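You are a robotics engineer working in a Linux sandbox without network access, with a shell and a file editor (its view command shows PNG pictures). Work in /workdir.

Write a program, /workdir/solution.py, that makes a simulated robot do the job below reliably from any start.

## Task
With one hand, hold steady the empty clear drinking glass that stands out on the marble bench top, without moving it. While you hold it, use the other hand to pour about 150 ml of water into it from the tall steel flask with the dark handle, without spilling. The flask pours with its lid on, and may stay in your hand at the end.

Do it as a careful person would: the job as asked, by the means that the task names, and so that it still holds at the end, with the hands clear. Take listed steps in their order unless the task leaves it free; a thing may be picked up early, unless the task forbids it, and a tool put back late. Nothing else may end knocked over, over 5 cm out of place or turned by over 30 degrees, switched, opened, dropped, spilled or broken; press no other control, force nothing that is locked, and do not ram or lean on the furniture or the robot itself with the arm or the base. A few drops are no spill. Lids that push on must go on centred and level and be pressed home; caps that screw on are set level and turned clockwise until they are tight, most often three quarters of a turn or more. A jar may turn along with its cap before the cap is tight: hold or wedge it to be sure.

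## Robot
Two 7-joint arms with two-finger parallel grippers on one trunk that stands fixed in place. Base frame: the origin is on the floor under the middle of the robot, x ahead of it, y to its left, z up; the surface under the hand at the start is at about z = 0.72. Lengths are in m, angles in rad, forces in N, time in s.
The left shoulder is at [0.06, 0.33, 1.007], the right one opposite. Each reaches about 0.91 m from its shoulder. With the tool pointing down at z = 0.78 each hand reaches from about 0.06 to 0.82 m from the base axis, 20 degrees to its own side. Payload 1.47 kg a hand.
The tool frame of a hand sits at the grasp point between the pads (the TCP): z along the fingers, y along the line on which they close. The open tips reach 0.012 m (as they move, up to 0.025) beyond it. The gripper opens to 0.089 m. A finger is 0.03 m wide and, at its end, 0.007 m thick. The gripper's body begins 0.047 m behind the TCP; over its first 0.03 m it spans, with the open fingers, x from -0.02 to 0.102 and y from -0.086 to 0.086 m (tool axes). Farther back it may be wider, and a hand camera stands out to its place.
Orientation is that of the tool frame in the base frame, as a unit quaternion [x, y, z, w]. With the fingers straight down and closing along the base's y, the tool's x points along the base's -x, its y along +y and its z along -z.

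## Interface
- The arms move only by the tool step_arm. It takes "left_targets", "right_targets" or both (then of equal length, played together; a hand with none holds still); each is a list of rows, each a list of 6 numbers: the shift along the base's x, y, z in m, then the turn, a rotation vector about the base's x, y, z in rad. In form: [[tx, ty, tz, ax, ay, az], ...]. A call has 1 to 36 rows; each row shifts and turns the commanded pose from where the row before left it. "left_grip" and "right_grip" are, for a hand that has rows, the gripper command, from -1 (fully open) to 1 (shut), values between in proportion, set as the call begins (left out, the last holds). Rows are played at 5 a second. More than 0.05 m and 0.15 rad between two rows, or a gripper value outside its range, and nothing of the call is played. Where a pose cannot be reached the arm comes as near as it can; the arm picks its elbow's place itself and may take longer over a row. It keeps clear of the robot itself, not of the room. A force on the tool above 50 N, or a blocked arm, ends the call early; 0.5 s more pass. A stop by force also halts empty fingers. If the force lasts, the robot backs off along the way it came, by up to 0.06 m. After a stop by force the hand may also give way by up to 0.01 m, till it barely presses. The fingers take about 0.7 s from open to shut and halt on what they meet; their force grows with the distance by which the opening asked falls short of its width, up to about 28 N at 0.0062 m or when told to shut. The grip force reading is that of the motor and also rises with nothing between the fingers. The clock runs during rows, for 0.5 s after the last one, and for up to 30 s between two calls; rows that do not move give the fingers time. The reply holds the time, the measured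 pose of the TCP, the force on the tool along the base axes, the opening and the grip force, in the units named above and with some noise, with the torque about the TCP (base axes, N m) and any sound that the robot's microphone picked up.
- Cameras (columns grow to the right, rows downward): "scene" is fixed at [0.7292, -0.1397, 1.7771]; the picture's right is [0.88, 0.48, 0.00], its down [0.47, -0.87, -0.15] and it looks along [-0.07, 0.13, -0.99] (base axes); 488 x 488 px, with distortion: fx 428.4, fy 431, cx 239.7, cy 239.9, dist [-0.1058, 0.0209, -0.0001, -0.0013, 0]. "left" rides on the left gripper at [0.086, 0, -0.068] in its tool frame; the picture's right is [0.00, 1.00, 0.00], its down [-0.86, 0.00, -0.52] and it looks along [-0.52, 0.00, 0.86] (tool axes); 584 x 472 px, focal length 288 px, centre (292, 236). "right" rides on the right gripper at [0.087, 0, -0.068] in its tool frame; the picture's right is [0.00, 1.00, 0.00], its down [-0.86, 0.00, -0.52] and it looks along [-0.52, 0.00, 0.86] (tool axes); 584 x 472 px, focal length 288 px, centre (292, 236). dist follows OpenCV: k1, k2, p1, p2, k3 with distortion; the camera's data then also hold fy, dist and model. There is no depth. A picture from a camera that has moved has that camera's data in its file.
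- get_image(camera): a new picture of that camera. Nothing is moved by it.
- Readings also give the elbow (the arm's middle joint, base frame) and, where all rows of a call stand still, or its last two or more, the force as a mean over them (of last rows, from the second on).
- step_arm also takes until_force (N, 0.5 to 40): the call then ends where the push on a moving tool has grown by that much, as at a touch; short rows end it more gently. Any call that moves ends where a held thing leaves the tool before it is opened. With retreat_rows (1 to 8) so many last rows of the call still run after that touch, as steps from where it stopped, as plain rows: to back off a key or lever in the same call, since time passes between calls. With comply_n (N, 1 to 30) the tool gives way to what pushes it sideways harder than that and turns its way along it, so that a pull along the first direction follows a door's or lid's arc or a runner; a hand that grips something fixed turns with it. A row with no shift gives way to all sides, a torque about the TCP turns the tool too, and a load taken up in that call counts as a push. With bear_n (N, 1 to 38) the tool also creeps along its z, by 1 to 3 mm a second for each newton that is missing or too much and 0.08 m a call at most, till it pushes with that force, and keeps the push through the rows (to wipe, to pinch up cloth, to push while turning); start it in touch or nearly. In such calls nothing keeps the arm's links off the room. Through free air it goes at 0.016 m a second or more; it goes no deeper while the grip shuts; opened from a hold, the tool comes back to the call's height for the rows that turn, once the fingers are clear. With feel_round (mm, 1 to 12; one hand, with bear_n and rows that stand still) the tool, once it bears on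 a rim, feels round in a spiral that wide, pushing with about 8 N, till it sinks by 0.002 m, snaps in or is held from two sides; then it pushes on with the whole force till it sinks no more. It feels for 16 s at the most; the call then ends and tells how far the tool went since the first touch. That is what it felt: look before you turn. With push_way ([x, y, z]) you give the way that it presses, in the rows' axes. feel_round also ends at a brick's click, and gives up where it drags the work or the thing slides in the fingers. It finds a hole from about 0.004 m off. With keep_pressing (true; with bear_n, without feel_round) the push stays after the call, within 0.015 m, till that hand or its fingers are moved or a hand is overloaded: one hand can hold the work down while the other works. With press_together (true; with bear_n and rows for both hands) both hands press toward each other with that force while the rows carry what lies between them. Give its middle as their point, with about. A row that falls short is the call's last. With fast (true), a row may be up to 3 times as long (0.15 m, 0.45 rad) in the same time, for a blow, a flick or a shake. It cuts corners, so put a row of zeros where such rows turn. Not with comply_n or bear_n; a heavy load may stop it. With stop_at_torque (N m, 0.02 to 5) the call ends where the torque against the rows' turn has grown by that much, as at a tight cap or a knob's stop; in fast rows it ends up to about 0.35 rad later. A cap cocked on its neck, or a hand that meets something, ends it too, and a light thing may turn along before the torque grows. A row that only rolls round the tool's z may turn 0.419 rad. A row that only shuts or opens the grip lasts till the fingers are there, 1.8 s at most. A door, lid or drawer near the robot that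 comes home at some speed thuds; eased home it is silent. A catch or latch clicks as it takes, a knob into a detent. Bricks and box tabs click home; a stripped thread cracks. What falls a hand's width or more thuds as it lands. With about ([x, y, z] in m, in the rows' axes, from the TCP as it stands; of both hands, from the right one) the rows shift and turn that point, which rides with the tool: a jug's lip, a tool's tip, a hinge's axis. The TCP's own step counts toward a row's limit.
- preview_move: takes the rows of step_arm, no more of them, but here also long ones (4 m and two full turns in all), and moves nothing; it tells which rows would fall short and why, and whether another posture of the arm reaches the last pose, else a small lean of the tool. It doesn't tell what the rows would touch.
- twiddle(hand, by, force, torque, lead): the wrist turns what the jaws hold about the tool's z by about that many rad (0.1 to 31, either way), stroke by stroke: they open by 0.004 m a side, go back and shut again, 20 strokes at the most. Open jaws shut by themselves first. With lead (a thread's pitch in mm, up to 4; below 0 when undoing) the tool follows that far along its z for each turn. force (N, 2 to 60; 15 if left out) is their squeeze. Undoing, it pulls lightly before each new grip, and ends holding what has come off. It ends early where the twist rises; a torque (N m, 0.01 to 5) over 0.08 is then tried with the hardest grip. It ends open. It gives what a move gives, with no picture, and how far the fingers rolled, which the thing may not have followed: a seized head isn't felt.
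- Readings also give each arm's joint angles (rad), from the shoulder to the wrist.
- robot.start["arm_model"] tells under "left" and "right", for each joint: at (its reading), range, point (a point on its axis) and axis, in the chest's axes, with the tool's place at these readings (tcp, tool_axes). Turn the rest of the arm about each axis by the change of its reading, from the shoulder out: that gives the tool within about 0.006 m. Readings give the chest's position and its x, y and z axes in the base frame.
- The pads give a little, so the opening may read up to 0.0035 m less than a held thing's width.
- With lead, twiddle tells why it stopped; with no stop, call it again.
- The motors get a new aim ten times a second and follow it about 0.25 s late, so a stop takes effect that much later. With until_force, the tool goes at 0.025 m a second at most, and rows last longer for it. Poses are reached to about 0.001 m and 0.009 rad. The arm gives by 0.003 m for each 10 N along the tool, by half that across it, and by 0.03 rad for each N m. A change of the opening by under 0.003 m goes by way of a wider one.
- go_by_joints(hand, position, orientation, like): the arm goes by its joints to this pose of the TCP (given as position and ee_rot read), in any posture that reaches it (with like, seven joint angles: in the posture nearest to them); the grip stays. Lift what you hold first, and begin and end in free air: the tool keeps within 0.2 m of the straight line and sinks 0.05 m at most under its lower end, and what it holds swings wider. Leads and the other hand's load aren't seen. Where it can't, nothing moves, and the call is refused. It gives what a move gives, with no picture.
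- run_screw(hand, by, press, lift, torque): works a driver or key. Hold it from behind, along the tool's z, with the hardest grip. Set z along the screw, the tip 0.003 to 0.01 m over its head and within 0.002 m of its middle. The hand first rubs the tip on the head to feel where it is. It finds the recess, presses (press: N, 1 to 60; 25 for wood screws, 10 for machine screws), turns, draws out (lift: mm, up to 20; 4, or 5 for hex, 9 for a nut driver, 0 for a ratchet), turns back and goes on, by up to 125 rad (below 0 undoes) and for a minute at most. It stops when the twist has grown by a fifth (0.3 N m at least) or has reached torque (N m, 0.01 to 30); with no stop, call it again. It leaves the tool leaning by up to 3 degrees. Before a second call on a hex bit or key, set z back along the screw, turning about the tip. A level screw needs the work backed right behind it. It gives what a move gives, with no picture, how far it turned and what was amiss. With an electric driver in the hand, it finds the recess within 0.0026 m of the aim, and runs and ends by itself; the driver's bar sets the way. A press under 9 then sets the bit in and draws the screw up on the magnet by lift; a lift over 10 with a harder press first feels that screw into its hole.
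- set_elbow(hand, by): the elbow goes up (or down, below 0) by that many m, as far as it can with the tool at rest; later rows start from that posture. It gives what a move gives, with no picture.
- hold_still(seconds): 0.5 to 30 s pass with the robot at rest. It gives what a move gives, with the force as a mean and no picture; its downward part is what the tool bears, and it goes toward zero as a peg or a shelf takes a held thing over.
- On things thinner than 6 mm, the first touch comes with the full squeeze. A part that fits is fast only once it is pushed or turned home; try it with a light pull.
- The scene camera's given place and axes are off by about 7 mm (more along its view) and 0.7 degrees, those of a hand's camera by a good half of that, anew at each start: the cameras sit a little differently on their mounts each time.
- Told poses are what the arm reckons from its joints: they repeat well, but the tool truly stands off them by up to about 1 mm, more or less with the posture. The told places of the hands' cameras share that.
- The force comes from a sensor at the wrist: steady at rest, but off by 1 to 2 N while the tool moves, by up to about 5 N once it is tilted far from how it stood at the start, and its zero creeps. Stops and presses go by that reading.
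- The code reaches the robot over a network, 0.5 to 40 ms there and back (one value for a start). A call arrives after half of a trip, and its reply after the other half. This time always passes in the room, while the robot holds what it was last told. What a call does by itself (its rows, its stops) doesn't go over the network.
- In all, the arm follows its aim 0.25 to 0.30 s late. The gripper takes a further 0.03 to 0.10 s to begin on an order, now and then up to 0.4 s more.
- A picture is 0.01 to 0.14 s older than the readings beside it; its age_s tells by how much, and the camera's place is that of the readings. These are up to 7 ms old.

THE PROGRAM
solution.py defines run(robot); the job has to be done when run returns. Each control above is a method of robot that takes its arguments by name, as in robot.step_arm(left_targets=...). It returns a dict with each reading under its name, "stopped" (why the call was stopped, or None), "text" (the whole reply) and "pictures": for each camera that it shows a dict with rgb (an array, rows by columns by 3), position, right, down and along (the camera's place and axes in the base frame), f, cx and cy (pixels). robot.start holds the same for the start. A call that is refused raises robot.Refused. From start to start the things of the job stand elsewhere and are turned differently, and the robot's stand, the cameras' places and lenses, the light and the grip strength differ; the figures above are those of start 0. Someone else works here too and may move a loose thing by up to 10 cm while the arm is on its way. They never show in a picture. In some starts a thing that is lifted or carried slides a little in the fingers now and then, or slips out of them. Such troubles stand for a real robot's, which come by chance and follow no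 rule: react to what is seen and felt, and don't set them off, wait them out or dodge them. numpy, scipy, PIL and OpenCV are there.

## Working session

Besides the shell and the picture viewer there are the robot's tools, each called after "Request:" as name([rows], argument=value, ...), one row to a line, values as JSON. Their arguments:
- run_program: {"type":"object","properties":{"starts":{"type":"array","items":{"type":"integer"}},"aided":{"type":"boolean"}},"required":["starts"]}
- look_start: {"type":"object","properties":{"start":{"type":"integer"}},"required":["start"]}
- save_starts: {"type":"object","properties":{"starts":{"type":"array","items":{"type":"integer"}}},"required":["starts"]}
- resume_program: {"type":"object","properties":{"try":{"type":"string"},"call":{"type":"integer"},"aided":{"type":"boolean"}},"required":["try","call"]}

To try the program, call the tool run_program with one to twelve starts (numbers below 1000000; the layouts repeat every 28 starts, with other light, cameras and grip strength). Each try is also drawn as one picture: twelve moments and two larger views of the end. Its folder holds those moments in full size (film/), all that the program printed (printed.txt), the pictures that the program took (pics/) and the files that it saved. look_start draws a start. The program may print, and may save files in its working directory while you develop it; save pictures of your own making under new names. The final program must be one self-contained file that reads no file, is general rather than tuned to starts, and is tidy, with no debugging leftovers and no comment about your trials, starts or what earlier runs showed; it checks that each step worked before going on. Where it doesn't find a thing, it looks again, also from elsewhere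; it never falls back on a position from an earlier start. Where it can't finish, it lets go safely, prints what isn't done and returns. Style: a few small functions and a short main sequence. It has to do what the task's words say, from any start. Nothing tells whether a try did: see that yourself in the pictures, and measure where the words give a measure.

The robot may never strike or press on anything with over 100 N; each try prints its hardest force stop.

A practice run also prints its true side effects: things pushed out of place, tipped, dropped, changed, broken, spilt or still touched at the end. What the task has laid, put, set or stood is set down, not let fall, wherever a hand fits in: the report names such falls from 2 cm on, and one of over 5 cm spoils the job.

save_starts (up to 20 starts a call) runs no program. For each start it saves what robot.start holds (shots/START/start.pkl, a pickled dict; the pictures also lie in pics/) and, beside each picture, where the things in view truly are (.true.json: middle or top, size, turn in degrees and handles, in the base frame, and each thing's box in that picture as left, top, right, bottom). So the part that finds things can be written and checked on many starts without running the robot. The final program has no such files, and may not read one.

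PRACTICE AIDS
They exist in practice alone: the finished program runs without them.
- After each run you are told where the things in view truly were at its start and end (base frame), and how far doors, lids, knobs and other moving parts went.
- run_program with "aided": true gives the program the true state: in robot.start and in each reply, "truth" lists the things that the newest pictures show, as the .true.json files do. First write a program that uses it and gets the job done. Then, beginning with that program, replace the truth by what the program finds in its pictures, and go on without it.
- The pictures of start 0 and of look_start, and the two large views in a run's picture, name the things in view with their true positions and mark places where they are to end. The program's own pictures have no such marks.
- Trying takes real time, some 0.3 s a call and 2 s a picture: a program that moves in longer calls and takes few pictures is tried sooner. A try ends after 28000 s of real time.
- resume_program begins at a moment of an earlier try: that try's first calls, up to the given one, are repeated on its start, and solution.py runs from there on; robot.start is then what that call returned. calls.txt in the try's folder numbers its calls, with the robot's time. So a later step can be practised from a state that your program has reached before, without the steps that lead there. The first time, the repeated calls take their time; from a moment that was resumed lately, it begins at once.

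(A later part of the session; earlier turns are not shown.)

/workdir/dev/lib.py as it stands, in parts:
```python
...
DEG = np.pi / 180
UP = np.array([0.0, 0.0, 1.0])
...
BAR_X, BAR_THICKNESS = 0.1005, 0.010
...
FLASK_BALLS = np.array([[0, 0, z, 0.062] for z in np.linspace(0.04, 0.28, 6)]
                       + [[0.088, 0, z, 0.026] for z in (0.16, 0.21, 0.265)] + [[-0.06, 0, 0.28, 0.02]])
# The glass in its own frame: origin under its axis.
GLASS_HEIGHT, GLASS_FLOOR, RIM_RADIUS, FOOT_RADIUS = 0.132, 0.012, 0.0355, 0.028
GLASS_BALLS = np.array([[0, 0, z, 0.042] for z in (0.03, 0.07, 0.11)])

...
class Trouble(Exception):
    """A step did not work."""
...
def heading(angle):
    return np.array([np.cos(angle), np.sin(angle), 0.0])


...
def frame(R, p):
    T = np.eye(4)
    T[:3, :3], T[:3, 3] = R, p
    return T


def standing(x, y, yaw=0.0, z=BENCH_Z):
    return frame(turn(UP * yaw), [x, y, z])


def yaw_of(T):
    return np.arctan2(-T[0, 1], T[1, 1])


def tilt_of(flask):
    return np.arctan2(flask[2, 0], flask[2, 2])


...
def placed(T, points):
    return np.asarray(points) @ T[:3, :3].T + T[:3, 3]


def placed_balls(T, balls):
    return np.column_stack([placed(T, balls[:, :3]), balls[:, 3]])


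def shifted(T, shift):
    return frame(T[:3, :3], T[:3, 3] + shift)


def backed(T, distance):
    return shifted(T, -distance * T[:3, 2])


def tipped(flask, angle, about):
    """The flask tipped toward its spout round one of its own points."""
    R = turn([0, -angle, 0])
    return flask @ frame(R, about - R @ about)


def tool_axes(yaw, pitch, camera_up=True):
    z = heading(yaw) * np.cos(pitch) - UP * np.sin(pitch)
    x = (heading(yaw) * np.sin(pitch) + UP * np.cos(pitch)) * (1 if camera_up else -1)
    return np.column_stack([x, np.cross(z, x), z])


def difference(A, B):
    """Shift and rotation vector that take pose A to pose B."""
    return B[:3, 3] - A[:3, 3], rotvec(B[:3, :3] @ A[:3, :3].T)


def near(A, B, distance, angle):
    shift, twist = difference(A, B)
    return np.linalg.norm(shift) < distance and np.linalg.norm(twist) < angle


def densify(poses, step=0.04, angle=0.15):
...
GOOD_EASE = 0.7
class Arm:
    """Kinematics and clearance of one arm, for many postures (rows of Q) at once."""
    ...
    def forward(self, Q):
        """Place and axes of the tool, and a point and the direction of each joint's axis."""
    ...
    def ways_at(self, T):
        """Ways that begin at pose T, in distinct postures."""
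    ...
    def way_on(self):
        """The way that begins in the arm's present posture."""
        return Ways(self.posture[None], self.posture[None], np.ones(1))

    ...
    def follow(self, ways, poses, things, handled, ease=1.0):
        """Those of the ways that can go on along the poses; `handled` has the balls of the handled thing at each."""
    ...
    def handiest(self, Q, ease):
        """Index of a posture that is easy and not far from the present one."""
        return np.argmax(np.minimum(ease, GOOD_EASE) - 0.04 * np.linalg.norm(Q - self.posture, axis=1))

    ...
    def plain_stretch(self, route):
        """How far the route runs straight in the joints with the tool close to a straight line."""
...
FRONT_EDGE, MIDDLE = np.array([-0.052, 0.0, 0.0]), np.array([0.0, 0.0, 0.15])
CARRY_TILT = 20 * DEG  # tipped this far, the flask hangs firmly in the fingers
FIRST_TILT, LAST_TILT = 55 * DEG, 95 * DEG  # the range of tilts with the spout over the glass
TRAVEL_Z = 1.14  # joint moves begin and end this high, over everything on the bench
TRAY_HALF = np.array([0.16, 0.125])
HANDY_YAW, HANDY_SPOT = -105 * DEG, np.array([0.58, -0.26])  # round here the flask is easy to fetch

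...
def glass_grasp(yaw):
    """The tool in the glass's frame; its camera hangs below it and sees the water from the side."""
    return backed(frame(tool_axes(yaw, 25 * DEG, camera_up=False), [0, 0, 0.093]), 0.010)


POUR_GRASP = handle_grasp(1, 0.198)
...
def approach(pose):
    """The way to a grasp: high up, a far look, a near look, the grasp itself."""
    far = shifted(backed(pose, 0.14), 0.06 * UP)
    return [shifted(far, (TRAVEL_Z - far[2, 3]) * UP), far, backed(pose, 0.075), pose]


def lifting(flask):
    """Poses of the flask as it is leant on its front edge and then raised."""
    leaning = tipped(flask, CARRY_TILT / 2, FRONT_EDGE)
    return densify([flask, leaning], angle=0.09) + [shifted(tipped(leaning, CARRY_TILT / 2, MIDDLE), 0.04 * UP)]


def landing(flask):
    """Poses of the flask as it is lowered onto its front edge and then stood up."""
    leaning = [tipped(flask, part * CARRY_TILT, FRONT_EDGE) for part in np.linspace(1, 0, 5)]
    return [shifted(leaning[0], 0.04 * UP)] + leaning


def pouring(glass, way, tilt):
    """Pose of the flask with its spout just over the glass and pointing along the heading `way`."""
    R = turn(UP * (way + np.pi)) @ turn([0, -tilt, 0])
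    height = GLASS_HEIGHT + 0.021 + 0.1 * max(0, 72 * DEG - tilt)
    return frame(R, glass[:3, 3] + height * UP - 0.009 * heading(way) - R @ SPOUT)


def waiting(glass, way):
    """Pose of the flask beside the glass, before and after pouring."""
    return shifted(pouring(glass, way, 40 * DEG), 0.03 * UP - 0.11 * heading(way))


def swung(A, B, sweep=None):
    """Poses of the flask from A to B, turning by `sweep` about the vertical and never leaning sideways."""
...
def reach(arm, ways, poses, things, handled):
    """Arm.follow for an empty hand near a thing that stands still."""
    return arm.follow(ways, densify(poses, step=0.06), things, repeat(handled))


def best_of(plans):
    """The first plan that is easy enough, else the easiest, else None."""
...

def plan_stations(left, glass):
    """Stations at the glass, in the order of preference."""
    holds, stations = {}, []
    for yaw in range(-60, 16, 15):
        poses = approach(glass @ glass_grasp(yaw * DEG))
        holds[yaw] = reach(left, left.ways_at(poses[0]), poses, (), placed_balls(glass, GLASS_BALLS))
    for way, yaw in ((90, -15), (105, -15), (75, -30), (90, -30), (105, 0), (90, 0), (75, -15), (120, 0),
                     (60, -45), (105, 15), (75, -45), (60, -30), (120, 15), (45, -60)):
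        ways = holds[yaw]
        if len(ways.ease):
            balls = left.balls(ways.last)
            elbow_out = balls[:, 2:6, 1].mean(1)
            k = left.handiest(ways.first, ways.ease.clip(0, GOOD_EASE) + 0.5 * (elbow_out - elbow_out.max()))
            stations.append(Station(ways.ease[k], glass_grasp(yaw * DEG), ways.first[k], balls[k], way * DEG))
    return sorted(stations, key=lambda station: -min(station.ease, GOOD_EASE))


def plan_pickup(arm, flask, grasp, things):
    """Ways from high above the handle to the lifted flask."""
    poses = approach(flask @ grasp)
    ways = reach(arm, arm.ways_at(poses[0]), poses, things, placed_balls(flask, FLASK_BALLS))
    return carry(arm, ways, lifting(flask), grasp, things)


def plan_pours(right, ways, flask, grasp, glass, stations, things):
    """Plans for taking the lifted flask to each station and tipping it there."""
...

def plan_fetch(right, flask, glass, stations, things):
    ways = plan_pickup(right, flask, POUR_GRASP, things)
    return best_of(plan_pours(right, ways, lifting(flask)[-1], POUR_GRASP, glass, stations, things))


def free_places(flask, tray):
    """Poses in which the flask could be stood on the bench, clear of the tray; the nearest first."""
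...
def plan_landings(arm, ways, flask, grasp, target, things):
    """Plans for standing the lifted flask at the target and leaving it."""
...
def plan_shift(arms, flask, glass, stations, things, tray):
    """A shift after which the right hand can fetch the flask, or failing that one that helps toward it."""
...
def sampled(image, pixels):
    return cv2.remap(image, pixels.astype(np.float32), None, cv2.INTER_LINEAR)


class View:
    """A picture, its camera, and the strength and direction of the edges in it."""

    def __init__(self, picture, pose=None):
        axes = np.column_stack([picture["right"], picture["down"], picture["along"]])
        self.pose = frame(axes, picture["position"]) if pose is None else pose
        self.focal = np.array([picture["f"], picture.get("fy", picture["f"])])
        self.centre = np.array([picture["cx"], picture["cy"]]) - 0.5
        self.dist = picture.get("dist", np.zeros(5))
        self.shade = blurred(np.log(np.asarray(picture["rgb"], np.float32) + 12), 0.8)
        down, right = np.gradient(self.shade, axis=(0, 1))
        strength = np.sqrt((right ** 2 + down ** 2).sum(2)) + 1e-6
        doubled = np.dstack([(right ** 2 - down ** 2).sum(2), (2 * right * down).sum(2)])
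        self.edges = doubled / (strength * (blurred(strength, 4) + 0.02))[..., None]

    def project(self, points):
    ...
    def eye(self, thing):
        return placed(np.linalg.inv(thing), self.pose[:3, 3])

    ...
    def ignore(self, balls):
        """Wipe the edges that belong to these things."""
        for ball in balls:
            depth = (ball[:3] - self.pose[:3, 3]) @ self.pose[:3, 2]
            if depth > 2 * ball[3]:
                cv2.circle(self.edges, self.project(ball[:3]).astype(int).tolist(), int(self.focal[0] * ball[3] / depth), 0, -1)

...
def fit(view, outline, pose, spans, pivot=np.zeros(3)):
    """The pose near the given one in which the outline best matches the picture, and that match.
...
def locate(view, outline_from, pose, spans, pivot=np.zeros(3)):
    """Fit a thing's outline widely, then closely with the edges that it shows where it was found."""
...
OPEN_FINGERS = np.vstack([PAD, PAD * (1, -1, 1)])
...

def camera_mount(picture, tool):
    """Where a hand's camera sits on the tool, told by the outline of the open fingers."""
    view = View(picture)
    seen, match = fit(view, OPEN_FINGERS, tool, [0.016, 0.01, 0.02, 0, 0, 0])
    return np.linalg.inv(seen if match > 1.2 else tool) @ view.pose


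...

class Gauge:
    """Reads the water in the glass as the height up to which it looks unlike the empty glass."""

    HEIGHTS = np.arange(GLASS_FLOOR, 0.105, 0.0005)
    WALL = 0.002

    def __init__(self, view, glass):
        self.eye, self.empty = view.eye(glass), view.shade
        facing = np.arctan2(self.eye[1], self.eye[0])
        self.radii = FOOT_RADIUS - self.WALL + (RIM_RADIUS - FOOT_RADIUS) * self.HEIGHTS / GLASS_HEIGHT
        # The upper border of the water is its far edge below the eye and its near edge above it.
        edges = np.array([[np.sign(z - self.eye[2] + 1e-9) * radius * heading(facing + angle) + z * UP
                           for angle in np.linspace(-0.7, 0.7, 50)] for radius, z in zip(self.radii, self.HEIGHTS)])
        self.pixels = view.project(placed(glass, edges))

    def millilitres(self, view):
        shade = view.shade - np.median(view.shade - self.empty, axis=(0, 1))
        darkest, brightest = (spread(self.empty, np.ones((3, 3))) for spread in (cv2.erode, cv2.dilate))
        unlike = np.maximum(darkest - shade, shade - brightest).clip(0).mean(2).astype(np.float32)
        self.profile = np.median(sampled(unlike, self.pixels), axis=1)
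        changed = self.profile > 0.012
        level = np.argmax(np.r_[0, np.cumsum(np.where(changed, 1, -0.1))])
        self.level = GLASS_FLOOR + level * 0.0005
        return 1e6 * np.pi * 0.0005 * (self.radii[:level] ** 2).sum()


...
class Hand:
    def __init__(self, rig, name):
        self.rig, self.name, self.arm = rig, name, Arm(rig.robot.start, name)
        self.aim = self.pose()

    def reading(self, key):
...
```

```bash
cd /workdir/dev; export OMP_NUM_THREADS=1 OPENBLAS_NUM_THREADS=1; mkdir -p old; cp p?_*.py lib.py old/
python - <<'E'
import re
def sub(path, old, new):
    s=open(path).read(); assert s.count(old)==1,(path,old,s.count(old)); open(path,'w').write(s.replace(old,new))
# ---- p4
sub('p4_see.py','''    def __init__(self, picture, pose=None):
        axes = np.column_stack([picture["right"], picture["down"], picture["along"]])
        self.pose = frame(axes, picture["position"]) if pose is None else pose
''','''    def __init__(self, picture, correction=np.eye(4)):
        axes = np.column_stack([picture["right"], picture["down"], picture["along"]])
        self.pose = frame(axes, picture["position"]) @ correction
''')
sub('p4_see.py','''def camera_mount(picture, tool):
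    """Where a hand's camera sits on the tool, told by the outline of the open fingers."""
    view = View(picture)
    seen, match = fit(view, OPEN_FINGERS, tool, [0.016, 0.01, 0.02, 0, 0, 0])
    return np.linalg.inv(seen if match > 1.2 else tool) @ view.pose
''','''def camera_correction(picture, tool):
    """How far a hand's camera sits off its told place, judged by the outline of the open fingers."""
    view = View(picture)
    seen, match = fit(view, OPEN_FINGERS, tool, [0.016, 0.01, 0.02, 0, 0, 0])
    return np.linalg.inv(view.pose) @ tool @ np.linalg.inv(seen) @ view.pose if match > 1.2 else np.eye(4)
''')
s=open('p4_see.py').read()
s=s[:s.index('class Gauge')]+'''def slide_of(view, tool, grasp):
    """How far the flask has slid down in the fingers, and how well it matches the picture there."""
    flask, bar = tool @ np.linalg.inv(grasp), np.array([BAR_X, 0, grasp[2, 3]])
    seen, match = locate(view, flask_outline, backed(flask, 0.025), [0.003, 0.016, 0.036, 0.2, 0.06, 0.03], bar + 0.025 * UP)
    return placed(np.linalg.inv(seen) @ flask, bar)[2] - bar[2], match


class Gauge:
    """Reads the water in the glass by the height up to which it looks unlike a first picture."""

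    HEIGHTS = np.arange(GLASS_FLOOR, 0.105, 0.0005)
    RADII = FOOT_RADIUS - GLASS_WALL + (RIM_RADIUS - FOOT_RADIUS) * HEIGHTS / GLASS_HEIGHT
    MILLILITRES = 1e6 * np.cumsum(np.pi * RADII ** 2 * 0.0005)

    def __init__(self, view, glass, filled):
        self.first, self.filled, eye = view.shade, filled, view.eye(glass)
        # The upper border of the water is its far edge below the eye and its near edge above it.
        arc = np.array([heading(np.arctan2(eye[1], eye[0]) + angle) for angle in np.linspace(-0.7, 0.7, 50)])
        borders = np.array([np.copysign(radius, z - eye[2]) * arc + z * UP for radius, z in zip(self.RADII, self.HEIGHTS)])
        self.pixels = view.project(placed(glass, borders[self.MILLILITRES > filled]))

    def millilitres(self, view):
        shade = view.shade - np.median(view.shade - self.first, axis=(0, 1))
        darkest, brightest = (spread(self.first, np.ones((3, 3))) for spread in (cv2.erode, cv2.dilate))
        unlike = np.maximum(darkest - shade, shade - brightest).clip(0).mean(2)
        wet = (np.median(sampled(unlike, self.pixels), axis=1) / 0.035 - 1).clip(-0.7, 1)
        return np.r_[self.filled, self.MILLILITRES[self.MILLILITRES > self.filled]][np.argmax(np.r_[0, np.cumsum(wet)])]
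'''
open('p4_see.py','w').write(s)
sub('p1_geom.py','GLASS_HEIGHT, GLASS_FLOOR, RIM_RADIUS, FOOT_RADIUS = 0.132, 0.012, 0.0355, 0.028\n',
 'GLASS_HEIGHT, GLASS_FLOOR, GLASS_WALL, RIM_RADIUS, FOOT_RADIUS = 0.132, 0.012, 0.002, 0.0355, 0.028\n')
# ---- p2
sub('p2_plan.py','''TRAY_HALF = np.array([0.16, 0.125])
''','''TRAY_MIDDLE, TRAY_HALF = np.array([0.011, 0.007]), np.array([0.16, 0.125])  # the tray, reckoned from the glass on it
''')
sub('p2_plan.py','0.03 * UP - 0.11 * heading(way)','0.05 * UP - 0.11 * heading(way)')
sub('p2_plan.py','''def plan_stations(left, glass):
    """Stations at the glass, in the order of preference."""
    holds, stations = {}, []
    for yaw in range(-60, 16, 15):
        poses = approach(glass @ glass_grasp(yaw * DEG))
        holds[yaw] = reach(left, left.ways_at(poses[0]), poses, (), placed_balls(glass, GLASS_BALLS))
''','''def plan_hold(left, glass, grasp, things=(), ways=None):
    """Ways from high above the glass to the grasp on it."""
    poses = approach(glass @ grasp)
    return reach(left, ways or left.ways_at(poses[0]), poses, things, placed_balls(glass, GLASS_BALLS))


def plan_stations(left, glass):
    """Stations at the glass, in the order of preference."""
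    holds, stations = {yaw: plan_hold(left, glass, glass_grasp(yaw * DEG)) for yaw in range(-60, 16, 15)}, []
''')
sub('p2_plan.py','''def plan_pickup(arm, flask, grasp, things):''','''def plan_pickup(arm, flask, grasp, things, ways=None):''')
sub('p2_plan.py','''reach(arm, arm.ways_at(poses[0]), poses, things, placed_balls(flask, FLASK_BALLS))''','''reach(arm, ways or arm.ways_at(poses[0]), poses, things, placed_balls(flask, FLASK_BALLS))''')
sub('p2_plan.py','''def plan_fetch(right, flask, glass, stations, things):
    ways = plan_pickup(right, flask, POUR_GRASP, things)
''','''def plan_fetch(right, flask, glass, stations, things, ways=None):
    ways = plan_pickup(right, flask, POUR_GRASP, things, ways)
''')
E
cat > p3_hand.py <<'E'


# ---------------------------------------------------------------- the robot

FULL_OPENING = 0.089
PARKED = {"left": np.array([0.0, -0.45, -0.5, 2.03, -0.21, 1.52, -2.37]),
          "right": np.array([0.2, -0.6, -0.5, 2.05, -0.26, 1.58, -2.37])}
LOOKOUT = {"left": frame(tool_axes(-20 * DEG, 30 * DEG), [0.38, 0.15, 1.27]),
           "right": frame(tool_axes(20 * DEG, 30 * DEG), [0.38, -0.25, 1.27])}


class Rig:
    """The robot, its newest readings and its two hands."""

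    def __init__(self, robot):
        self.robot, self.readings = robot, robot.start
        self.hands = {name: Hand(self, name) for name in ("left", "right")}
        self.left, self.right = self.hands.values()
        self.arms = {name: hand.arm for name, hand in self.hands.items()}

    def call(self, control, **arguments):
        """Use a control; True unless it was stopped early."""
        try:
            self.readings = getattr(self.robot, control)(**arguments)
        except self.robot.Refused as refusal:
            raise Trouble(f"{control} was refused: {refusal}") from None
        for hand in self.hands.values():
            hand.arm.posture = hand.reading("joint angles")
        return not self.readings["stopped"]

    def view(self, camera):
        picture = self.robot.get_image(camera=camera)["pictures"][camera]
        return View(picture, self.hands[camera].correction) if camera in self.hands else View(picture)

    def other(self, hand):
        return self.left if hand is self.right else self.right


class Hand:
    def __init__(self, rig, name):
        self.rig, self.name, self.arm = rig, name, Arm(rig.readings, name)
        self.aim = self.pose()
        self.correction = camera_correction(rig.readings["pictures"][name], self.aim)

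    def reading(self, key):
        return np.array(self.rig.readings[f"{self.name}_{key}"])

    def pose(self):
        return frame(Rotation.from_quat(self.reading("ee_rot")).as_matrix(), self.reading("position"))

    def balls(self):
        return self.arm.balls(self.arm.posture[None])[0]

    def grams(self):
        """What the hand bears, after a short rest."""
        self.rig.call("hold_still", seconds=1.0)
        return -self.reading("mean force")[2] / 0.00981

    def move(self, poses, step=0.02, angle=0.08, **options):
        """Take the tool through the poses; False if it was stopped on the way or fell short."""
        poses = densify([self.aim, *poses], step, angle)
        rows = [np.concatenate(difference(A, B)).tolist() for A, B in zip(poses, poses[1:])]
        for first in range(0, len(rows), 36):
            if not self.rig.call("step_arm", **{f"{self.name}_targets": rows[first:first + 36]}, **options):
                self.aim = self.pose()
                return False
        arrived = near(self.pose(), poses[-1], 0.015, 0.1)
        self.aim = poses[-1] if arrived else self.pose()
        return arrived

    def open_to(self, opening):
        """Set the fingers; the width at which they come to rest."""
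        grip = 1 - 2 * opening / FULL_OPENING
        self.rig.call("step_arm", **{f"{self.name}_targets": [[0] * 6] * 3, f"{self.name}_grip": grip})
        return self.reading("width")

    def leave(self, opening):
        """Let go of a standing thing and go back the way that leads to it."""
        if self.open_to(opening) < opening - 0.004 or not self.move(approach(self.aim)[-2::-1]):
            raise Trouble(f"the {self.name} hand did not come clear")

    def travel(self, goal, things):
        """Bring the empty hand toward a posture by its joints, well round the things; False if the tool doesn't get there."""
        things, part, arrived = np.vstack([things + (0, 0, 0, 0.05), self.rig.other(self).balls()]), 1.0, False
        for _ in range(12):
            route = None if arrived else self.arm.route(goal, things)
            if route is None:
                break
            leg = route[max(1, int(part * self.arm.plain_stretch(route)))]
            places, axes = self.arm.forward(leg[None])[:2]
            try:
                free = self.rig.call("go_by_joints", hand=self.name, position=places[0].tolist(), like=leg.tolist(),
                                     orientation=Rotation.from_matrix(axes[0]).as_quat().tolist())
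            except Trouble:
                part = self.arm.chance.uniform(0.2, 0.7)
                continue
            self.aim, part, arrived = frame(axes[0], places[0]) if free else self.pose(), 1.0, np.allclose(leg, goal)
            if not free:
                raise Trouble(f"the {self.name} arm met something")
        if np.abs(self.arm.posture - goal).max() > 0.25:
            self.arm.missed.append(goal)
        return arrived

    def park(self, things):
        parked = self.arm.forward(PARKED[self.name][None])[0][0]
        if np.linalg.norm(self.pose()[:3, 3] - parked) > 0.05:
            self.travel(PARKED[self.name], things)

    def look_out(self, things):
        """Hold the camera high over the bench; False if it doesn't get there."""
        ways = self.arm.follow(self.arm.ways_at(LOOKOUT[self.name]), [LOOKOUT[self.name]], things, [()])
        return len(ways.ease) and self.travel(ways.first[self.arm.handiest(ways.first, ways.ease)], things)
E
cat > p5_job.py <<'E'


# ---------------------------------------------------------------- the job

WANTED, ENOUGH, TOO_LITTLE = 150, 143, 130  # ml
HANDLE_OPENING, GLASS_SQUEEZE = 0.034, 0.0623
MOST_SLIDE = 0.018  # held higher up than this, the tipped flask prises the fingers open
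READY_TILT = 72 * DEG  # no water comes yet
ATTEMPTS = 5

# Balls that cover the flask wherever it may stand.
ANYWHERE = np.array([[x, y, 0.9, 0.09] for x in np.arange(0.5, 0.95, 0.1) for y in np.arange(-0.45, 0.3, 0.1)])


class Thing:
    """The flask or the glass: how it is told in pictures, and where it was last seen."""

    SPANS = (0.045, 0.03, 0.012, 0.006)  # how far off it may be at each stop of the approach

    def __init__(self, name, shape, search, outline, turning, least_matches):
        self.name, self.shape, self.search, self.outline = name, shape, search, outline
        self.turning, self.least_matches = turning, least_matches
        self.pose, self.lost = None, True

    def balls(self):
        return self.shape[:0] if self.pose is None else placed_balls(self.pose, self.shape)

    def spot(self, view, within=np.inf):
        """Search the whole bench; True if the thing is there, no farther than `within` from its last place."""
        pose, match = self.search(view)
        found = match > 0.8 and (self.pose is None or near(pose, self.pose, within, np.inf))
        if found:
            self.pose, self.lost = pose, False
        return found

    def confirm(self, view, stop):
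        """Measure the thing from a stop of the approach; False if it isn't where it should be."""
        span = self.SPANS[stop]
        pose, match = locate(view, self.outline, self.pose, [span, span, 0.002, 0, 0, self.turning * span], np.array([0.05, 0, 0]))
        self.lost = match < self.least_matches[stop]
        if not self.lost:
            self.pose = standing(*pose[:2, 3], yaw_of(pose), self.pose[2, 3])
        return not self.lost


class Hold:
    """The flask in a hand."""

    def __init__(self, hand, flask, grasp):
        self.hand, self.flask, self.home = hand, flask, flask.pose
        self.taken = self.grasp = grasp

    def move(self, flasks, **options):
        arrived = self.hand.move([flask @ self.grasp for flask in flasks], **options)
        self.flask.pose = self.hand.aim @ np.linalg.inv(self.grasp)
        return arrived

    def carry(self, flasks, **options):
        if not self.move(flasks, **options):
            raise Trouble("the flask was held up on its way")

    def check(self):
        """Allow for a slide of the flask in the fingers; a long slide or a loose grip is trouble."""
        slide, match = slide_of(self.hand.rig.view(self.hand.name), self.hand.pose(), self.taken)
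        if abs(self.taken[2, 3] + slide - self.grasp[2, 3]) > 0.004:
            self.grasp = shifted(self.taken, slide * UP)
            self.flask.pose = self.hand.aim @ np.linalg.inv(self.grasp)
        if slide > MOST_SLIDE or match < 0.55 or abs(self.hand.reading("width") - BAR_THICKNESS) > 0.003:
            raise Trouble("the flask has slipped in the fingers")


class Job(Rig):
    """The robot with what it knows and holds."""

    def __init__(self, robot):
        super().__init__(robot)
        self.flask = Thing("flask", FLASK_BALLS, search_flask, flask_outline, 7, (0.8, 0.8, 0.8, 0.7))
        self.glass = Thing("glass", GLASS_BALLS, search_glass, glass_outline, 0, (None, 0.72, 0.55, 0.45))
        self.tray, self.hold, self.steadying, self.poured = None, None, False, 0.0

    def things(self):
        return np.vstack([self.flask.balls(), self.glass.balls()])

    def round(self, hand):
        """What the flask in this hand must keep clear of."""
        return np.vstack([self.glass.balls(), self.other(hand).balls()])

    def survey(self, thing, camera="scene", within=np.inf):
        """Search a new picture for the thing, leaving out what the arms and the flask show."""
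        view = self.view(camera)
        view.ignore(np.vstack([self.left.balls(), self.right.balls()]))
        if thing is self.glass:
            view.ignore(self.flask.balls())
        return thing.spot(view, within)


def find(job, thing):
    """Look for a lost thing from above with the empty hands out of the way, then with their cameras."""
    if not thing.lost:
        return
    hands = [hand for hand in job.hands.values() if not (job.hold and job.hold.hand is hand)]
    things = np.vstack([job.things(), ANYWHERE])
    for hand in hands:
        hand.park(things)
    if not (job.survey(thing) or any(hand.look_out(things) and job.survey(thing, hand.name) for hand in hands)):
        raise Trouble(f"the {thing.name} is not to be seen")


def close_in(job, hand, thing, grasp):
    """Go from high above a thing to the grasp, measuring it at each stop; if it has gone, back out and return False."""
    stops = []
    for stop in (1, 2, 3):
        stops.append(hand.aim)
        if not (hand.move([approach(thing.pose @ grasp)[stop]], step=0.01, until_force=4) and thing.confirm(job.view(hand.name), stop)):
            hand.move(stops[::-1])
            thing.lost = True
            return False
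    return True


def choose_plan(job, stations, things):
    """A fetch if it is easy enough, else the easier of a fetch and a shift."""
    flask, glass = job.flask.pose, job.glass.pose
    fetch = plan_fetch(job.right.arm, flask, glass, stations, things["right"])
    shift = None if fetch and fetch.ease > 0.3 else plan_shift(job.arms, flask, glass, stations, things, job.tray)
    if not (fetch or shift):
        raise Trouble("the flask's handle is out of reach")
    return shift if shift and (not fetch or shift.ease > fetch.ease + 0.25) else fetch


def plan_on(job, plan, stations, things):
    """The plan as it runs from the posture that the arm has taken, or None if that is much harder."""
    arm, flask = job.arms[plan.hand], job.flask.pose
    if isinstance(plan, Fetch):
        onward = plan_fetch(arm, flask, job.glass.pose, stations, things, arm.way_on())
    else:
        ways = plan_pickup(arm, flask, plan.grasp, things, arm.way_on())
        onward = best_of(plan_landings(arm, ways, lifting(flask)[-1], plan.grasp, plan.target, things))
    return onward if onward and onward.ease > 0.35 * min(plan.ease, GOOD_EASE) else None


def take_flask(job, hand, grasp):
    """Take the flask by its handle and lift it; False if it wasn't there."""
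    hand.open_to(HANDLE_OPENING)
    if not close_in(job, hand, job.flask, grasp):
        return False
    if abs(hand.open_to(0) - BAR_THICKNESS) > 0.003:
        hand.leave(HANDLE_OPENING)
        job.flask.lost = True
        return False
    job.hold = Hold(hand, job.flask, grasp)
    job.hold.move(lifting(job.flask.pose), step=0.01, angle=0.04)
    job.hold.check()
    return True


def stand_flask(job, plan):
    """Take the flask to the plan's target, lower it till it touches, stand it up and leave it."""
    hold, (above, touching, *rising) = job.hold, landing(plan.target)
    hold.carry(swung(job.flask.pose, above, plan.sweep))
    if hold.move([shifted(touching, -0.03 * UP)], step=0.004, until_force=4):
        raise Trouble("the flask did not touch the bench")
    drop = job.flask.pose[2, 3] - touching[2, 3]
    hold.move([shifted(pose, drop * UP) for pose in rising], step=0.01, angle=0.04)
    job.hold, job.flask.pose = None, plan.target
    hold.hand.leave(HANDLE_OPENING)


def fetch_flask(job):
    """Get the flask into the right hand, ready to pour; where its handle is badly placed, stand it anew first."""
    for _ in range(2 * ATTEMPTS):
        find(job, job.flask)
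        find(job, job.glass)
        if job.tray is None:
            job.tray = job.glass.pose[:2, 3] + TRAY_MIDDLE
        stations = plan_stations(job.left.arm, job.glass.pose)
        things = {hand.name: np.vstack([job.glass.balls(), job.other(hand).parked_balls]) for hand in job.hands.values()}
        plan = choose_plan(job, stations, things)
        hand = job.hands[plan.hand]
        job.other(hand).park(job.things())
        if hand.travel(plan.posture, job.things()) and job.flask.confirm(job.view(hand.name), 0):
            plan = plan_on(job, plan, stations, job.round(hand))
            if plan and take_flask(job, hand, plan.grasp):
                if isinstance(plan, Fetch):
                    return
                stand_flask(job, plan)
    raise Trouble("the flask could not be fetched")


def plan_pour(job, stations):
    arm = job.right.arm
    return best_of(plan_pours(arm, arm.way_on(), job.flask.pose, job.hold.grasp, job.glass.pose, stations, job.round(job.right)))


def hold_glass(job):
    """Bring the flask beside the glass and take hold of the glass; returns the heading in which to pour."""
    left, glass = job.left, job.glass
    job.survey(glass, within=0.15)
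    for _ in range(ATTEMPTS):
        find(job, glass)
        plan = plan_pour(job, plan_stations(left.arm, glass.pose))
        if not plan:
            break
        station = plan.station
        job.hold.carry(swung(job.flask.pose, waiting(glass.pose, station.way)))
        job.hold.check()
        left.open_to(FULL_OPENING)
        if not left.travel(station.posture, job.things()):
            continue
        ways = plan_hold(left.arm, glass.pose, station.grasp, job.flask.balls(), left.arm.way_on())
        onward = plan_pour(job, [station._replace(ease=ease, balls=balls) for ease, balls in zip(ways.ease, left.arm.balls(ways.last))])
        if onward and onward.ease > 0.35 * min(plan.ease, GOOD_EASE) and close_in(job, left, glass, station.grasp):
            job.steadying = True
            if left.open_to(GLASS_SQUEEZE) > GLASS_SQUEEZE + 0.002 and glass.confirm(job.view("left"), 3):
                return station.way
            release_glass(job)
            glass.lost = True
    raise Trouble("the glass could not be held")


def trickle(job, tip):
    """Tip the flask on by ever smaller steps, each when the level has come to rest, till the glass has enough."""
    gauge = Gauge(job.view("left"), job.glass.pose, job.poured)
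    all_water, tilt, rise = job.right.grams() + job.poured, READY_TILT, 0

    def measure():
        """The level that is seen, unless the flask's loss of weight belies it."""
        weighed, seen = all_water - job.right.grams(), gauge.millilitres(job.view("left"))
        job.poured = seen if abs(seen - weighed) < 65 else max(0, weighed)
        return job.poured

    while job.poured < ENOUGH and tilt < LAST_TILT:
        if rise < 5:
            tilt += np.clip((WANTED - job.poured) / 70, 0.25, 1.5) * DEG
            tip(tilt)
        rise = -job.poured + measure()
        if job.poured < ENOUGH:
            job.hold.check()
    tip(READY_TILT)
    if measure() < TOO_LITTLE:
        raise Trouble("too little water came")


def pour(job, way):
    """Bring the spout over the glass, pour, and take the flask back."""
    def tip(*tilts):
        job.hold.carry([pouring(job.glass.pose, way, tilt) for tilt in tilts], step=0.01, angle=0.04)

    try:
        for tilt in (FIRST_TILT, READY_TILT):
            job.hold.check()
            tip(tilt)
        trickle(job, tip)
    finally:
        back = [pouring(job.glass.pose, way, tilt) for tilt in (READY_TILT, FIRST_TILT) if tilt < tilt_of(job.flask.pose)]
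        job.hold.move(back + [waiting(job.glass.pose, way)], step=0.01, angle=0.05)


def release_glass(job):
    job.steadying = False
    job.left.leave(FULL_OPENING)


def right_flask(job):
    """Hold the flask nearly upright, if the arm has room for it."""
    arm, flask = job.right.arm, job.flask.pose
    poses = swung(flask, shifted(tipped(flask, CARRY_TILT / 2 - tilt_of(flask), MIDDLE), 0.02 * UP))
    if len(carry(arm, arm.way_on(), poses, job.hold.grasp, job.round(job.right)).ease):
        job.hold.move(poses)


def let_go(job):
    """Leave the glass, and stand the flask where it came from or on a free place."""
    if job.steadying:
        release_glass(job)
    hold = job.hold
    if hold and hold.hand.reading("width") < BAR_THICKNESS / 2:
        job.hold, job.flask.lost = None, True
        hold.hand.leave(HANDLE_OPENING)
    elif hold:
        arm, flask = hold.hand.arm, job.flask.pose
        plan = best_of(plan for target in [hold.home, *free_places(flask, job.tray)]
                       for plan in plan_landings(arm, arm.way_on(), flask, hold.grasp, target, job.round(hold.hand)))
        if not plan:
            raise Trouble("there is no place for the flask, which stays in the hand")
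        stand_flask(job, plan)


def run(robot):
    job = Job(robot)
    try:
        for _ in range(ATTEMPTS):
            try:
                fetch_flask(job)
                pour(job, hold_glass(job))
                release_glass(job)
                right_flask(job)
            except Trouble as trouble:
                print(f"Trouble: {trouble}.")
                let_go(job)
            if job.poured >= TOO_LITTLE:
                print(f"Poured about {job.poured:.0f} ml.")
                return
    except Trouble as trouble:
        print(f"Trouble: {trouble}.")
    print(f"Not done: the glass holds about {job.poured:.0f} ml of the {WANTED} ml.")
E
python - <<'E'
s=open('/workdir/dev/p3_hand.py').read()
s=s.replace('''        self.aim = self.pose()
        self.correction''','''        self.aim, self.parked_balls = self.pose(), self.arm.balls(PARKED[name][None])[0]
        self.correction''')
open('/workdir/dev/p3_hand.py','w').write(s)
E
cat > dbg.py <<'E'


# ================================================================ development wrapper
import pickle, time, builtins, traceback
np.set_printoptions(precision=3, suppress=True, linewidth=200)
VERBOSE, LOG, STATE = [], [], {}
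def fs(F): return 'None' if F is None else f'({F[0,3]:.3f},{F[1,3]:.3f},{F[2,3]:.3f},y{yaw_of(F)/DEG:.0f},t{tilt_of(F)/DEG:.1f})'
def say(*a, loud=False):
    line = f"[{STATE['job'].readings['clock']:.0f}] " * ('job' in STATE) + ' '.join(map(str, a)); VERBOSE.append(line)
    if loud: builtins.print(line[:200])
def print(*a): say(*a, loud=True)
def wrap(owner, name, after):
    old = owner[name] if isinstance(owner, dict) else getattr(owner, name)
    def new(*a, **k):
        t = time.time(); r = old(*a, **k); after(r, time.time() - t, *a, **k); return r
    if isinstance(owner, dict): owner[name] = new
    else: setattr(owner, name, new)
def _pl(p):
    if not p: return 'None'
    return f'{type(p).__name__} {p.hand} {p.ease:.2f} ' + (f'way {p.station.way/DEG:.0f}' if isinstance(p, Fetch) else f'{fs(p.target)} sweep {p.sweep/DEG:.0f}')
def _call(r, t, self, control, **k):
    text = self.readings['text']
    odd = [l for l in text.split('\n') if not l.startswith(('left_', 'right_', 'clock', 'chest', 'truth'))]
    if not r or any(w in text for w in ('sound', 'leant', 'slid', 'slip')):
        expected = 'as much as was asked' in text and self.hold is not None
        say('!!', control, (self.readings['stopped'] or '')[:90], [o[:120] for o in odd[1:4] if not o.startswith('stop')], loud=not expected)
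G_ = globals()
wrap(Job, '__init__', lambda r, t, self, robot: (STATE.update(job=self), say('corr', [h.correction[:3, 3] * 1000 for h in self.hands.values()])))
wrap(Rig, 'call', _call)
wrap(G_, 'locate', lambda r, t, *a, **k: STATE.update(match=r[1]))
wrap(Thing, 'spot', lambda r, t, self, *a: say('spot', self.name, r, fs(self.pose), loud=not r))
wrap(Thing, 'confirm', lambda r, t, self, view, stop: say('confirm', self.name, stop, r, fs(self.pose), f"m{STATE['match']:.2f}", loud=not r))
wrap(G_, 'slide_of', lambda r, t, *a: say(f'slide {r[0]*1000:.1f} m{r[1]:.2f} w', STATE['job'].hold.hand.reading('width'), loud=r[0] > 0.007 and abs(STATE['job'].hold.taken[2, 3] + r[0] - STATE['job'].hold.grasp[2, 3]) > 0.004))
wrap(G_, 'choose_plan', lambda r, t, *a: say('plan', _pl(r), f'{t:.0f}s'))
wrap(G_, 'plan_on', lambda r, t, *a: say('  on', _pl(r)))
wrap(G_, 'plan_pour', lambda r, t, *a: say('  pour plan', _pl(r)))
wrap(Hand, 'travel', lambda r, t, self, goal, things: say('travel', self.name, r, f'off {np.abs(self.arm.posture - goal).max():.2f}', loud=not r))
wrap(Hand, 'open_to', lambda r, t, self, o: say('open_to', self.name, o, r, self.reading('grip_force'), self.reading('wrist_force')))
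wrap(Hand, 'grams', lambda r, t, self: STATE.update(grams=r, g0=STATE.get('g0', r)))
wrap(Hand, 'move', lambda r, t, self, *a, **k: r or say('move stopped', self.name, fs(self.aim), self.reading('wrist_force')))
wrap(Gauge, 'millilitres', lambda r, t, *a: say(f"tilt {tilt_of(STATE['job'].flask.pose)/DEG:.2f} seen {r:.0f} weighed {STATE['g0'] - STATE['grams']:.0f}"))
_run = run
def run(robot):
    try:
        _run(robot)
        if 'g0' in STATE: print(f"weighed {STATE['g0'] - STATE['grams']:.0f}; plans:", ' '.join(l.split()[2] + l.split()[3][0] + l.split()[4] for l in VERBOSE if '] plan ' in l))
    except Exception:
        say(traceback.format_exc()); raise
    finally:
        open('verbose.txt', 'w').write('\n'.join(VERBOSE))
E
cat > mk.sh <<'E'
cat p1_geom.py p2_plan.py p4_see.py p3_hand.py p5_job.py > lib.py
case "$1" in
 dev) cat lib.py dbg.py $2 > ../solution.py;;
 final) cp lib.py ../solution.py;;
esac
E
sh mk.sh dev; python -c "import sys; sys.path.insert(0,'/workdir'); import solution"; (python t4.py 0 > o0.txt & python t4.py 1 > o1.txt; wait); cat o0.txt o1.txt | sort -n | cut -c1-170
```

```text
0 (0.75,-0.15,-107) [0.85 0.08] fetch 0.86 90 56/2/z1.12 60/3/z1.10 0.6s
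1 (0.62,-0.19,31) [0.74 0.04] fetch None | turn 0.78 left -46 (0.50,-0.20,-15) 52/2/z1.10 fetch 0.90 120 56/4/z1.03 34/2/z1.10 1.7s
2 (0.77,-0.17,-148) [0.79 0.13] fetch 0.73 105 79/3/z1.03 29/2/z1.10 0.6s
3 (0.68,-0.25,-64) [0.69 0.01] fetch 0.86 105 53/3/z1.05 57/3/z1.00 0.7s
4 (0.68,-0.29,-177) [0.51 0.08] fetch 0.35 90 85/2/z1.13 48/3/z1.10 0.8s
5 (0.55,-0.13,-6) [0.55 0.08] fetch 0.20 120 | turn 0.70 right -9 (0.58,-0.12,-15) 32/1/z1.13 fetch 0.70 120 33/1/z1.13 49/2/z1.10 1.5s
6 (0.63,-0.18,114) [0.64 0.08] fetch None | turn 0.71 right 51 (0.50,-0.28,165) 58/2/z1.13 fetch 0.72 75 82/2/z1.12 31/2/z1.10 2.5s
7 (0.67,-0.23,-72) [0.74 0.07] fetch 0.78 105 59/2/z1.13 80/6/z1.06 0.6s
8 (0.68,-0.31,128) [ 0.74 -0.07] fetch None | turn 0.73 right 37 (0.58,-0.36,165) 41/2/z1.11 fetch 0.73 75 85/2/z1.13 51/3/z1.10 1.5s
9 (0.78,-0.27,55) [0.61 0.03] fetch None | turn 0.88 right -70 (0.42,-0.36,-15) 77/3/z1.03 fetch 0.73 105 65/4/z1.03 35/2/z1.10 2.9s
10 (0.56,-0.33,44) [0.54 0.08] fetch None | turn 0.70 left -59 (0.50,-0.20,-15) 53/2/z1.10 fetch 0.85 120 26/1/z1.13 49/1/z1.10 2.4s
11 (0.62,-0.16,156) [0.72 0.08] fetch None | turn 0.73 right 9 (0.58,-0.36,165) 34/2/z1.09 fetch 0.64 90 77/3/z1.09 30/2/z1.10 3.3s
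12 (0.82,-0.17,55) [0.72 0.08] fetch None | turn 0.20 left -70 (0.50,-0.20,-15) 56/3/z1.10 fetch 0.81 120 56/4/z1.03 30/2/z1.10 6.7s
13 (0.62,-0.27,-133) [ 0.74 -0.04] fetch 0.82 90 64/3/z1.13 33/2/z1.10 0.4s
14 (0.61,-0.24,55) [0.61 0.03] fetch None | turn 0.56 left -70 (0.42,-0.28,-15) 58/3/z1.08 fetch 0.72 105 57/3/z1.04 36/2/z1.10 3.1s
15 (0.60,-0.15,-53) [0.78 0.08] fetch 0.86 105 58/4/z1.06 53/3/z1.10 0.8s
16 (0.69,-0.24,41) [0.69 0.04] fetch None | turn 0.71 left -56 (0.50,-0.20,-15) 44/2/z1.10 fetch 0.75 105 67/4/z1.05 45/2/z1.10 2.2s
17 (0.72,-0.22,-71) [0.8  0.08] fetch 0.72 105 59/2/z1.13 77/6/z1.08 0.6s
18 (0.62,-0.29,-176) [0.57 0.08] fetch 0.74 90 89/2/z1.13 33/2/z1.10 0.5s
19 (0.61,-0.25,-87) [0.77 0.03] fetch 0.19 120 | turn 0.58 right -3 (0.66,-0.28,-90) 69/2/z1.12 fetch 0.57 90 71/3/z1.13 43/2/z1.10 1.7s
20 (0.82,-0.13,116) [0.62 0.13] fetch None | turn 0.72 right 49 (0.58,-0.36,165) 53/2/z1.13 fetch 0.74 90 84/2/z1.13 40/2/z1.10 2.7s
21 (0.66,-0.33,-74) [ 0.74 -0.12] fetch 0.45 75 61/2/z1.13 53/3/z1.10 0.9s
22 (0.67,-0.29,154) [0.69 0.06] fetch None | turn 0.66 right 26 (0.66,-0.28,-180) 30/2/z1.10 fetch 0.65 75 83/2/z1.12 51/3/z1.10 2.6s
23 (0.76,-0.13,171) [0.6  0.08] fetch None | turn 0.69 right 9 (0.58,-0.28,-180) 33/1/z1.13 fetch 0.72 75 87/2/z1.13 80/1/z1.10 3.4s
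24 (0.64,-0.32,-74) [0.67 0.03] fetch 0.72 120 61/2/z1.13 28/2/z1.10 0.5s
25 (0.64,-0.21,137) [0.69 0.06] fetch None | turn 0.63 right 43 (0.66,-0.28,-180) 32/1/z1.12 fetch 0.66 75 82/2/z1.13 51/3/z1.10 4.6s
26 (0.64,-0.26,-64) [0.78 0.08] fetch 0.87 105 56/4/z1.04 52/3/z1.10 0.8s
27 (0.73,-0.24,114) [0.78 0.03] fetch None | turn 0.71 right 51 (0.58,-0.36,165) 54/2/z1.13 fetch 0.70 75 78/3/z1.07 51/3/z1.10 1.9s
```

```bash
cd /workdir/dev; sed -i 's/def round(self/def around(self/; s/job\.round(/job.around(/g' p5_job.py; sh mk.sh dev
```

```text
(no output)
```

Request:
run_program(starts=[0,1])

```text
start 0: the program ran to its end; ended at 287 s after 178 calls; force stops 0; side effects: flask is still touched; picture: runs/014_start0/film.png
truly, at the start (base frame, m): drinking glass middle [0.855, 0.081, 0.79], turned -90.0 degrees; steel flask middle [0.749, -0.169, 0.866], turned -107.0 degrees; flask lid middle [0.754, -0.154, 1.012], turned -107.0 degrees
truly, at the end (base frame, m): drinking glass middle [0.856, 0.081, 0.79], turned -90.0 degrees; steel flask middle [0.858, -0.203, 0.943], turned -90.0 degrees; flask lid middle [0.857, -0.162, 1.084], turned -90.0 degrees; mains adapter middle [0.873, -0.584, 0.734], turned -82.0 degrees; white tray middle [0.866, 0.088, 0.729], turned -90.0 degrees
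[123] Trouble: the flask was held up on its way.
[287] Poured about 143 ml.
[287] weighed 164; plans: Fetchr0.71 Fetchr0.87

start 1: the program ran to its end; ended at 327 s after 169 calls; force stops 0; side effects: flask is still touched; picture: runs/014_start1/film.png
truly, at the start (base frame, m): drinking glass middle [0.736, 0.045, 0.79], turned -90.0 degrees; steel flask middle [0.63, -0.183, 0.866], turned 31.0 degrees; flask lid middle [0.617, -0.191, 1.012], turned 31.0 degrees
truly, at the end (base frame, m): drinking glass middle [0.736, 0.046, 0.79], turned -90.0 degrees; steel flask middle [0.88, -0.196, 0.933], turned -60.0 degrees; flask lid middle [0.858, -0.163, 1.074], turned -60.0 degrees; white tray middle [0.747, 0.052, 0.729], turned -90.0 degrees
[108] slide 50.0 m1.16 w 0.0101
[108] Trouble: the flask has slipped in the fingers.
[230] slide 14.4 m0.99 w 0.0101
[327] Poured about 142 ml.
[327] weighed 101; plans: Shiftl0.88 Fetchr0.90 Fetchr0.71 Shiftl0.86 Fetchr0.68 Fetchr0.63
```

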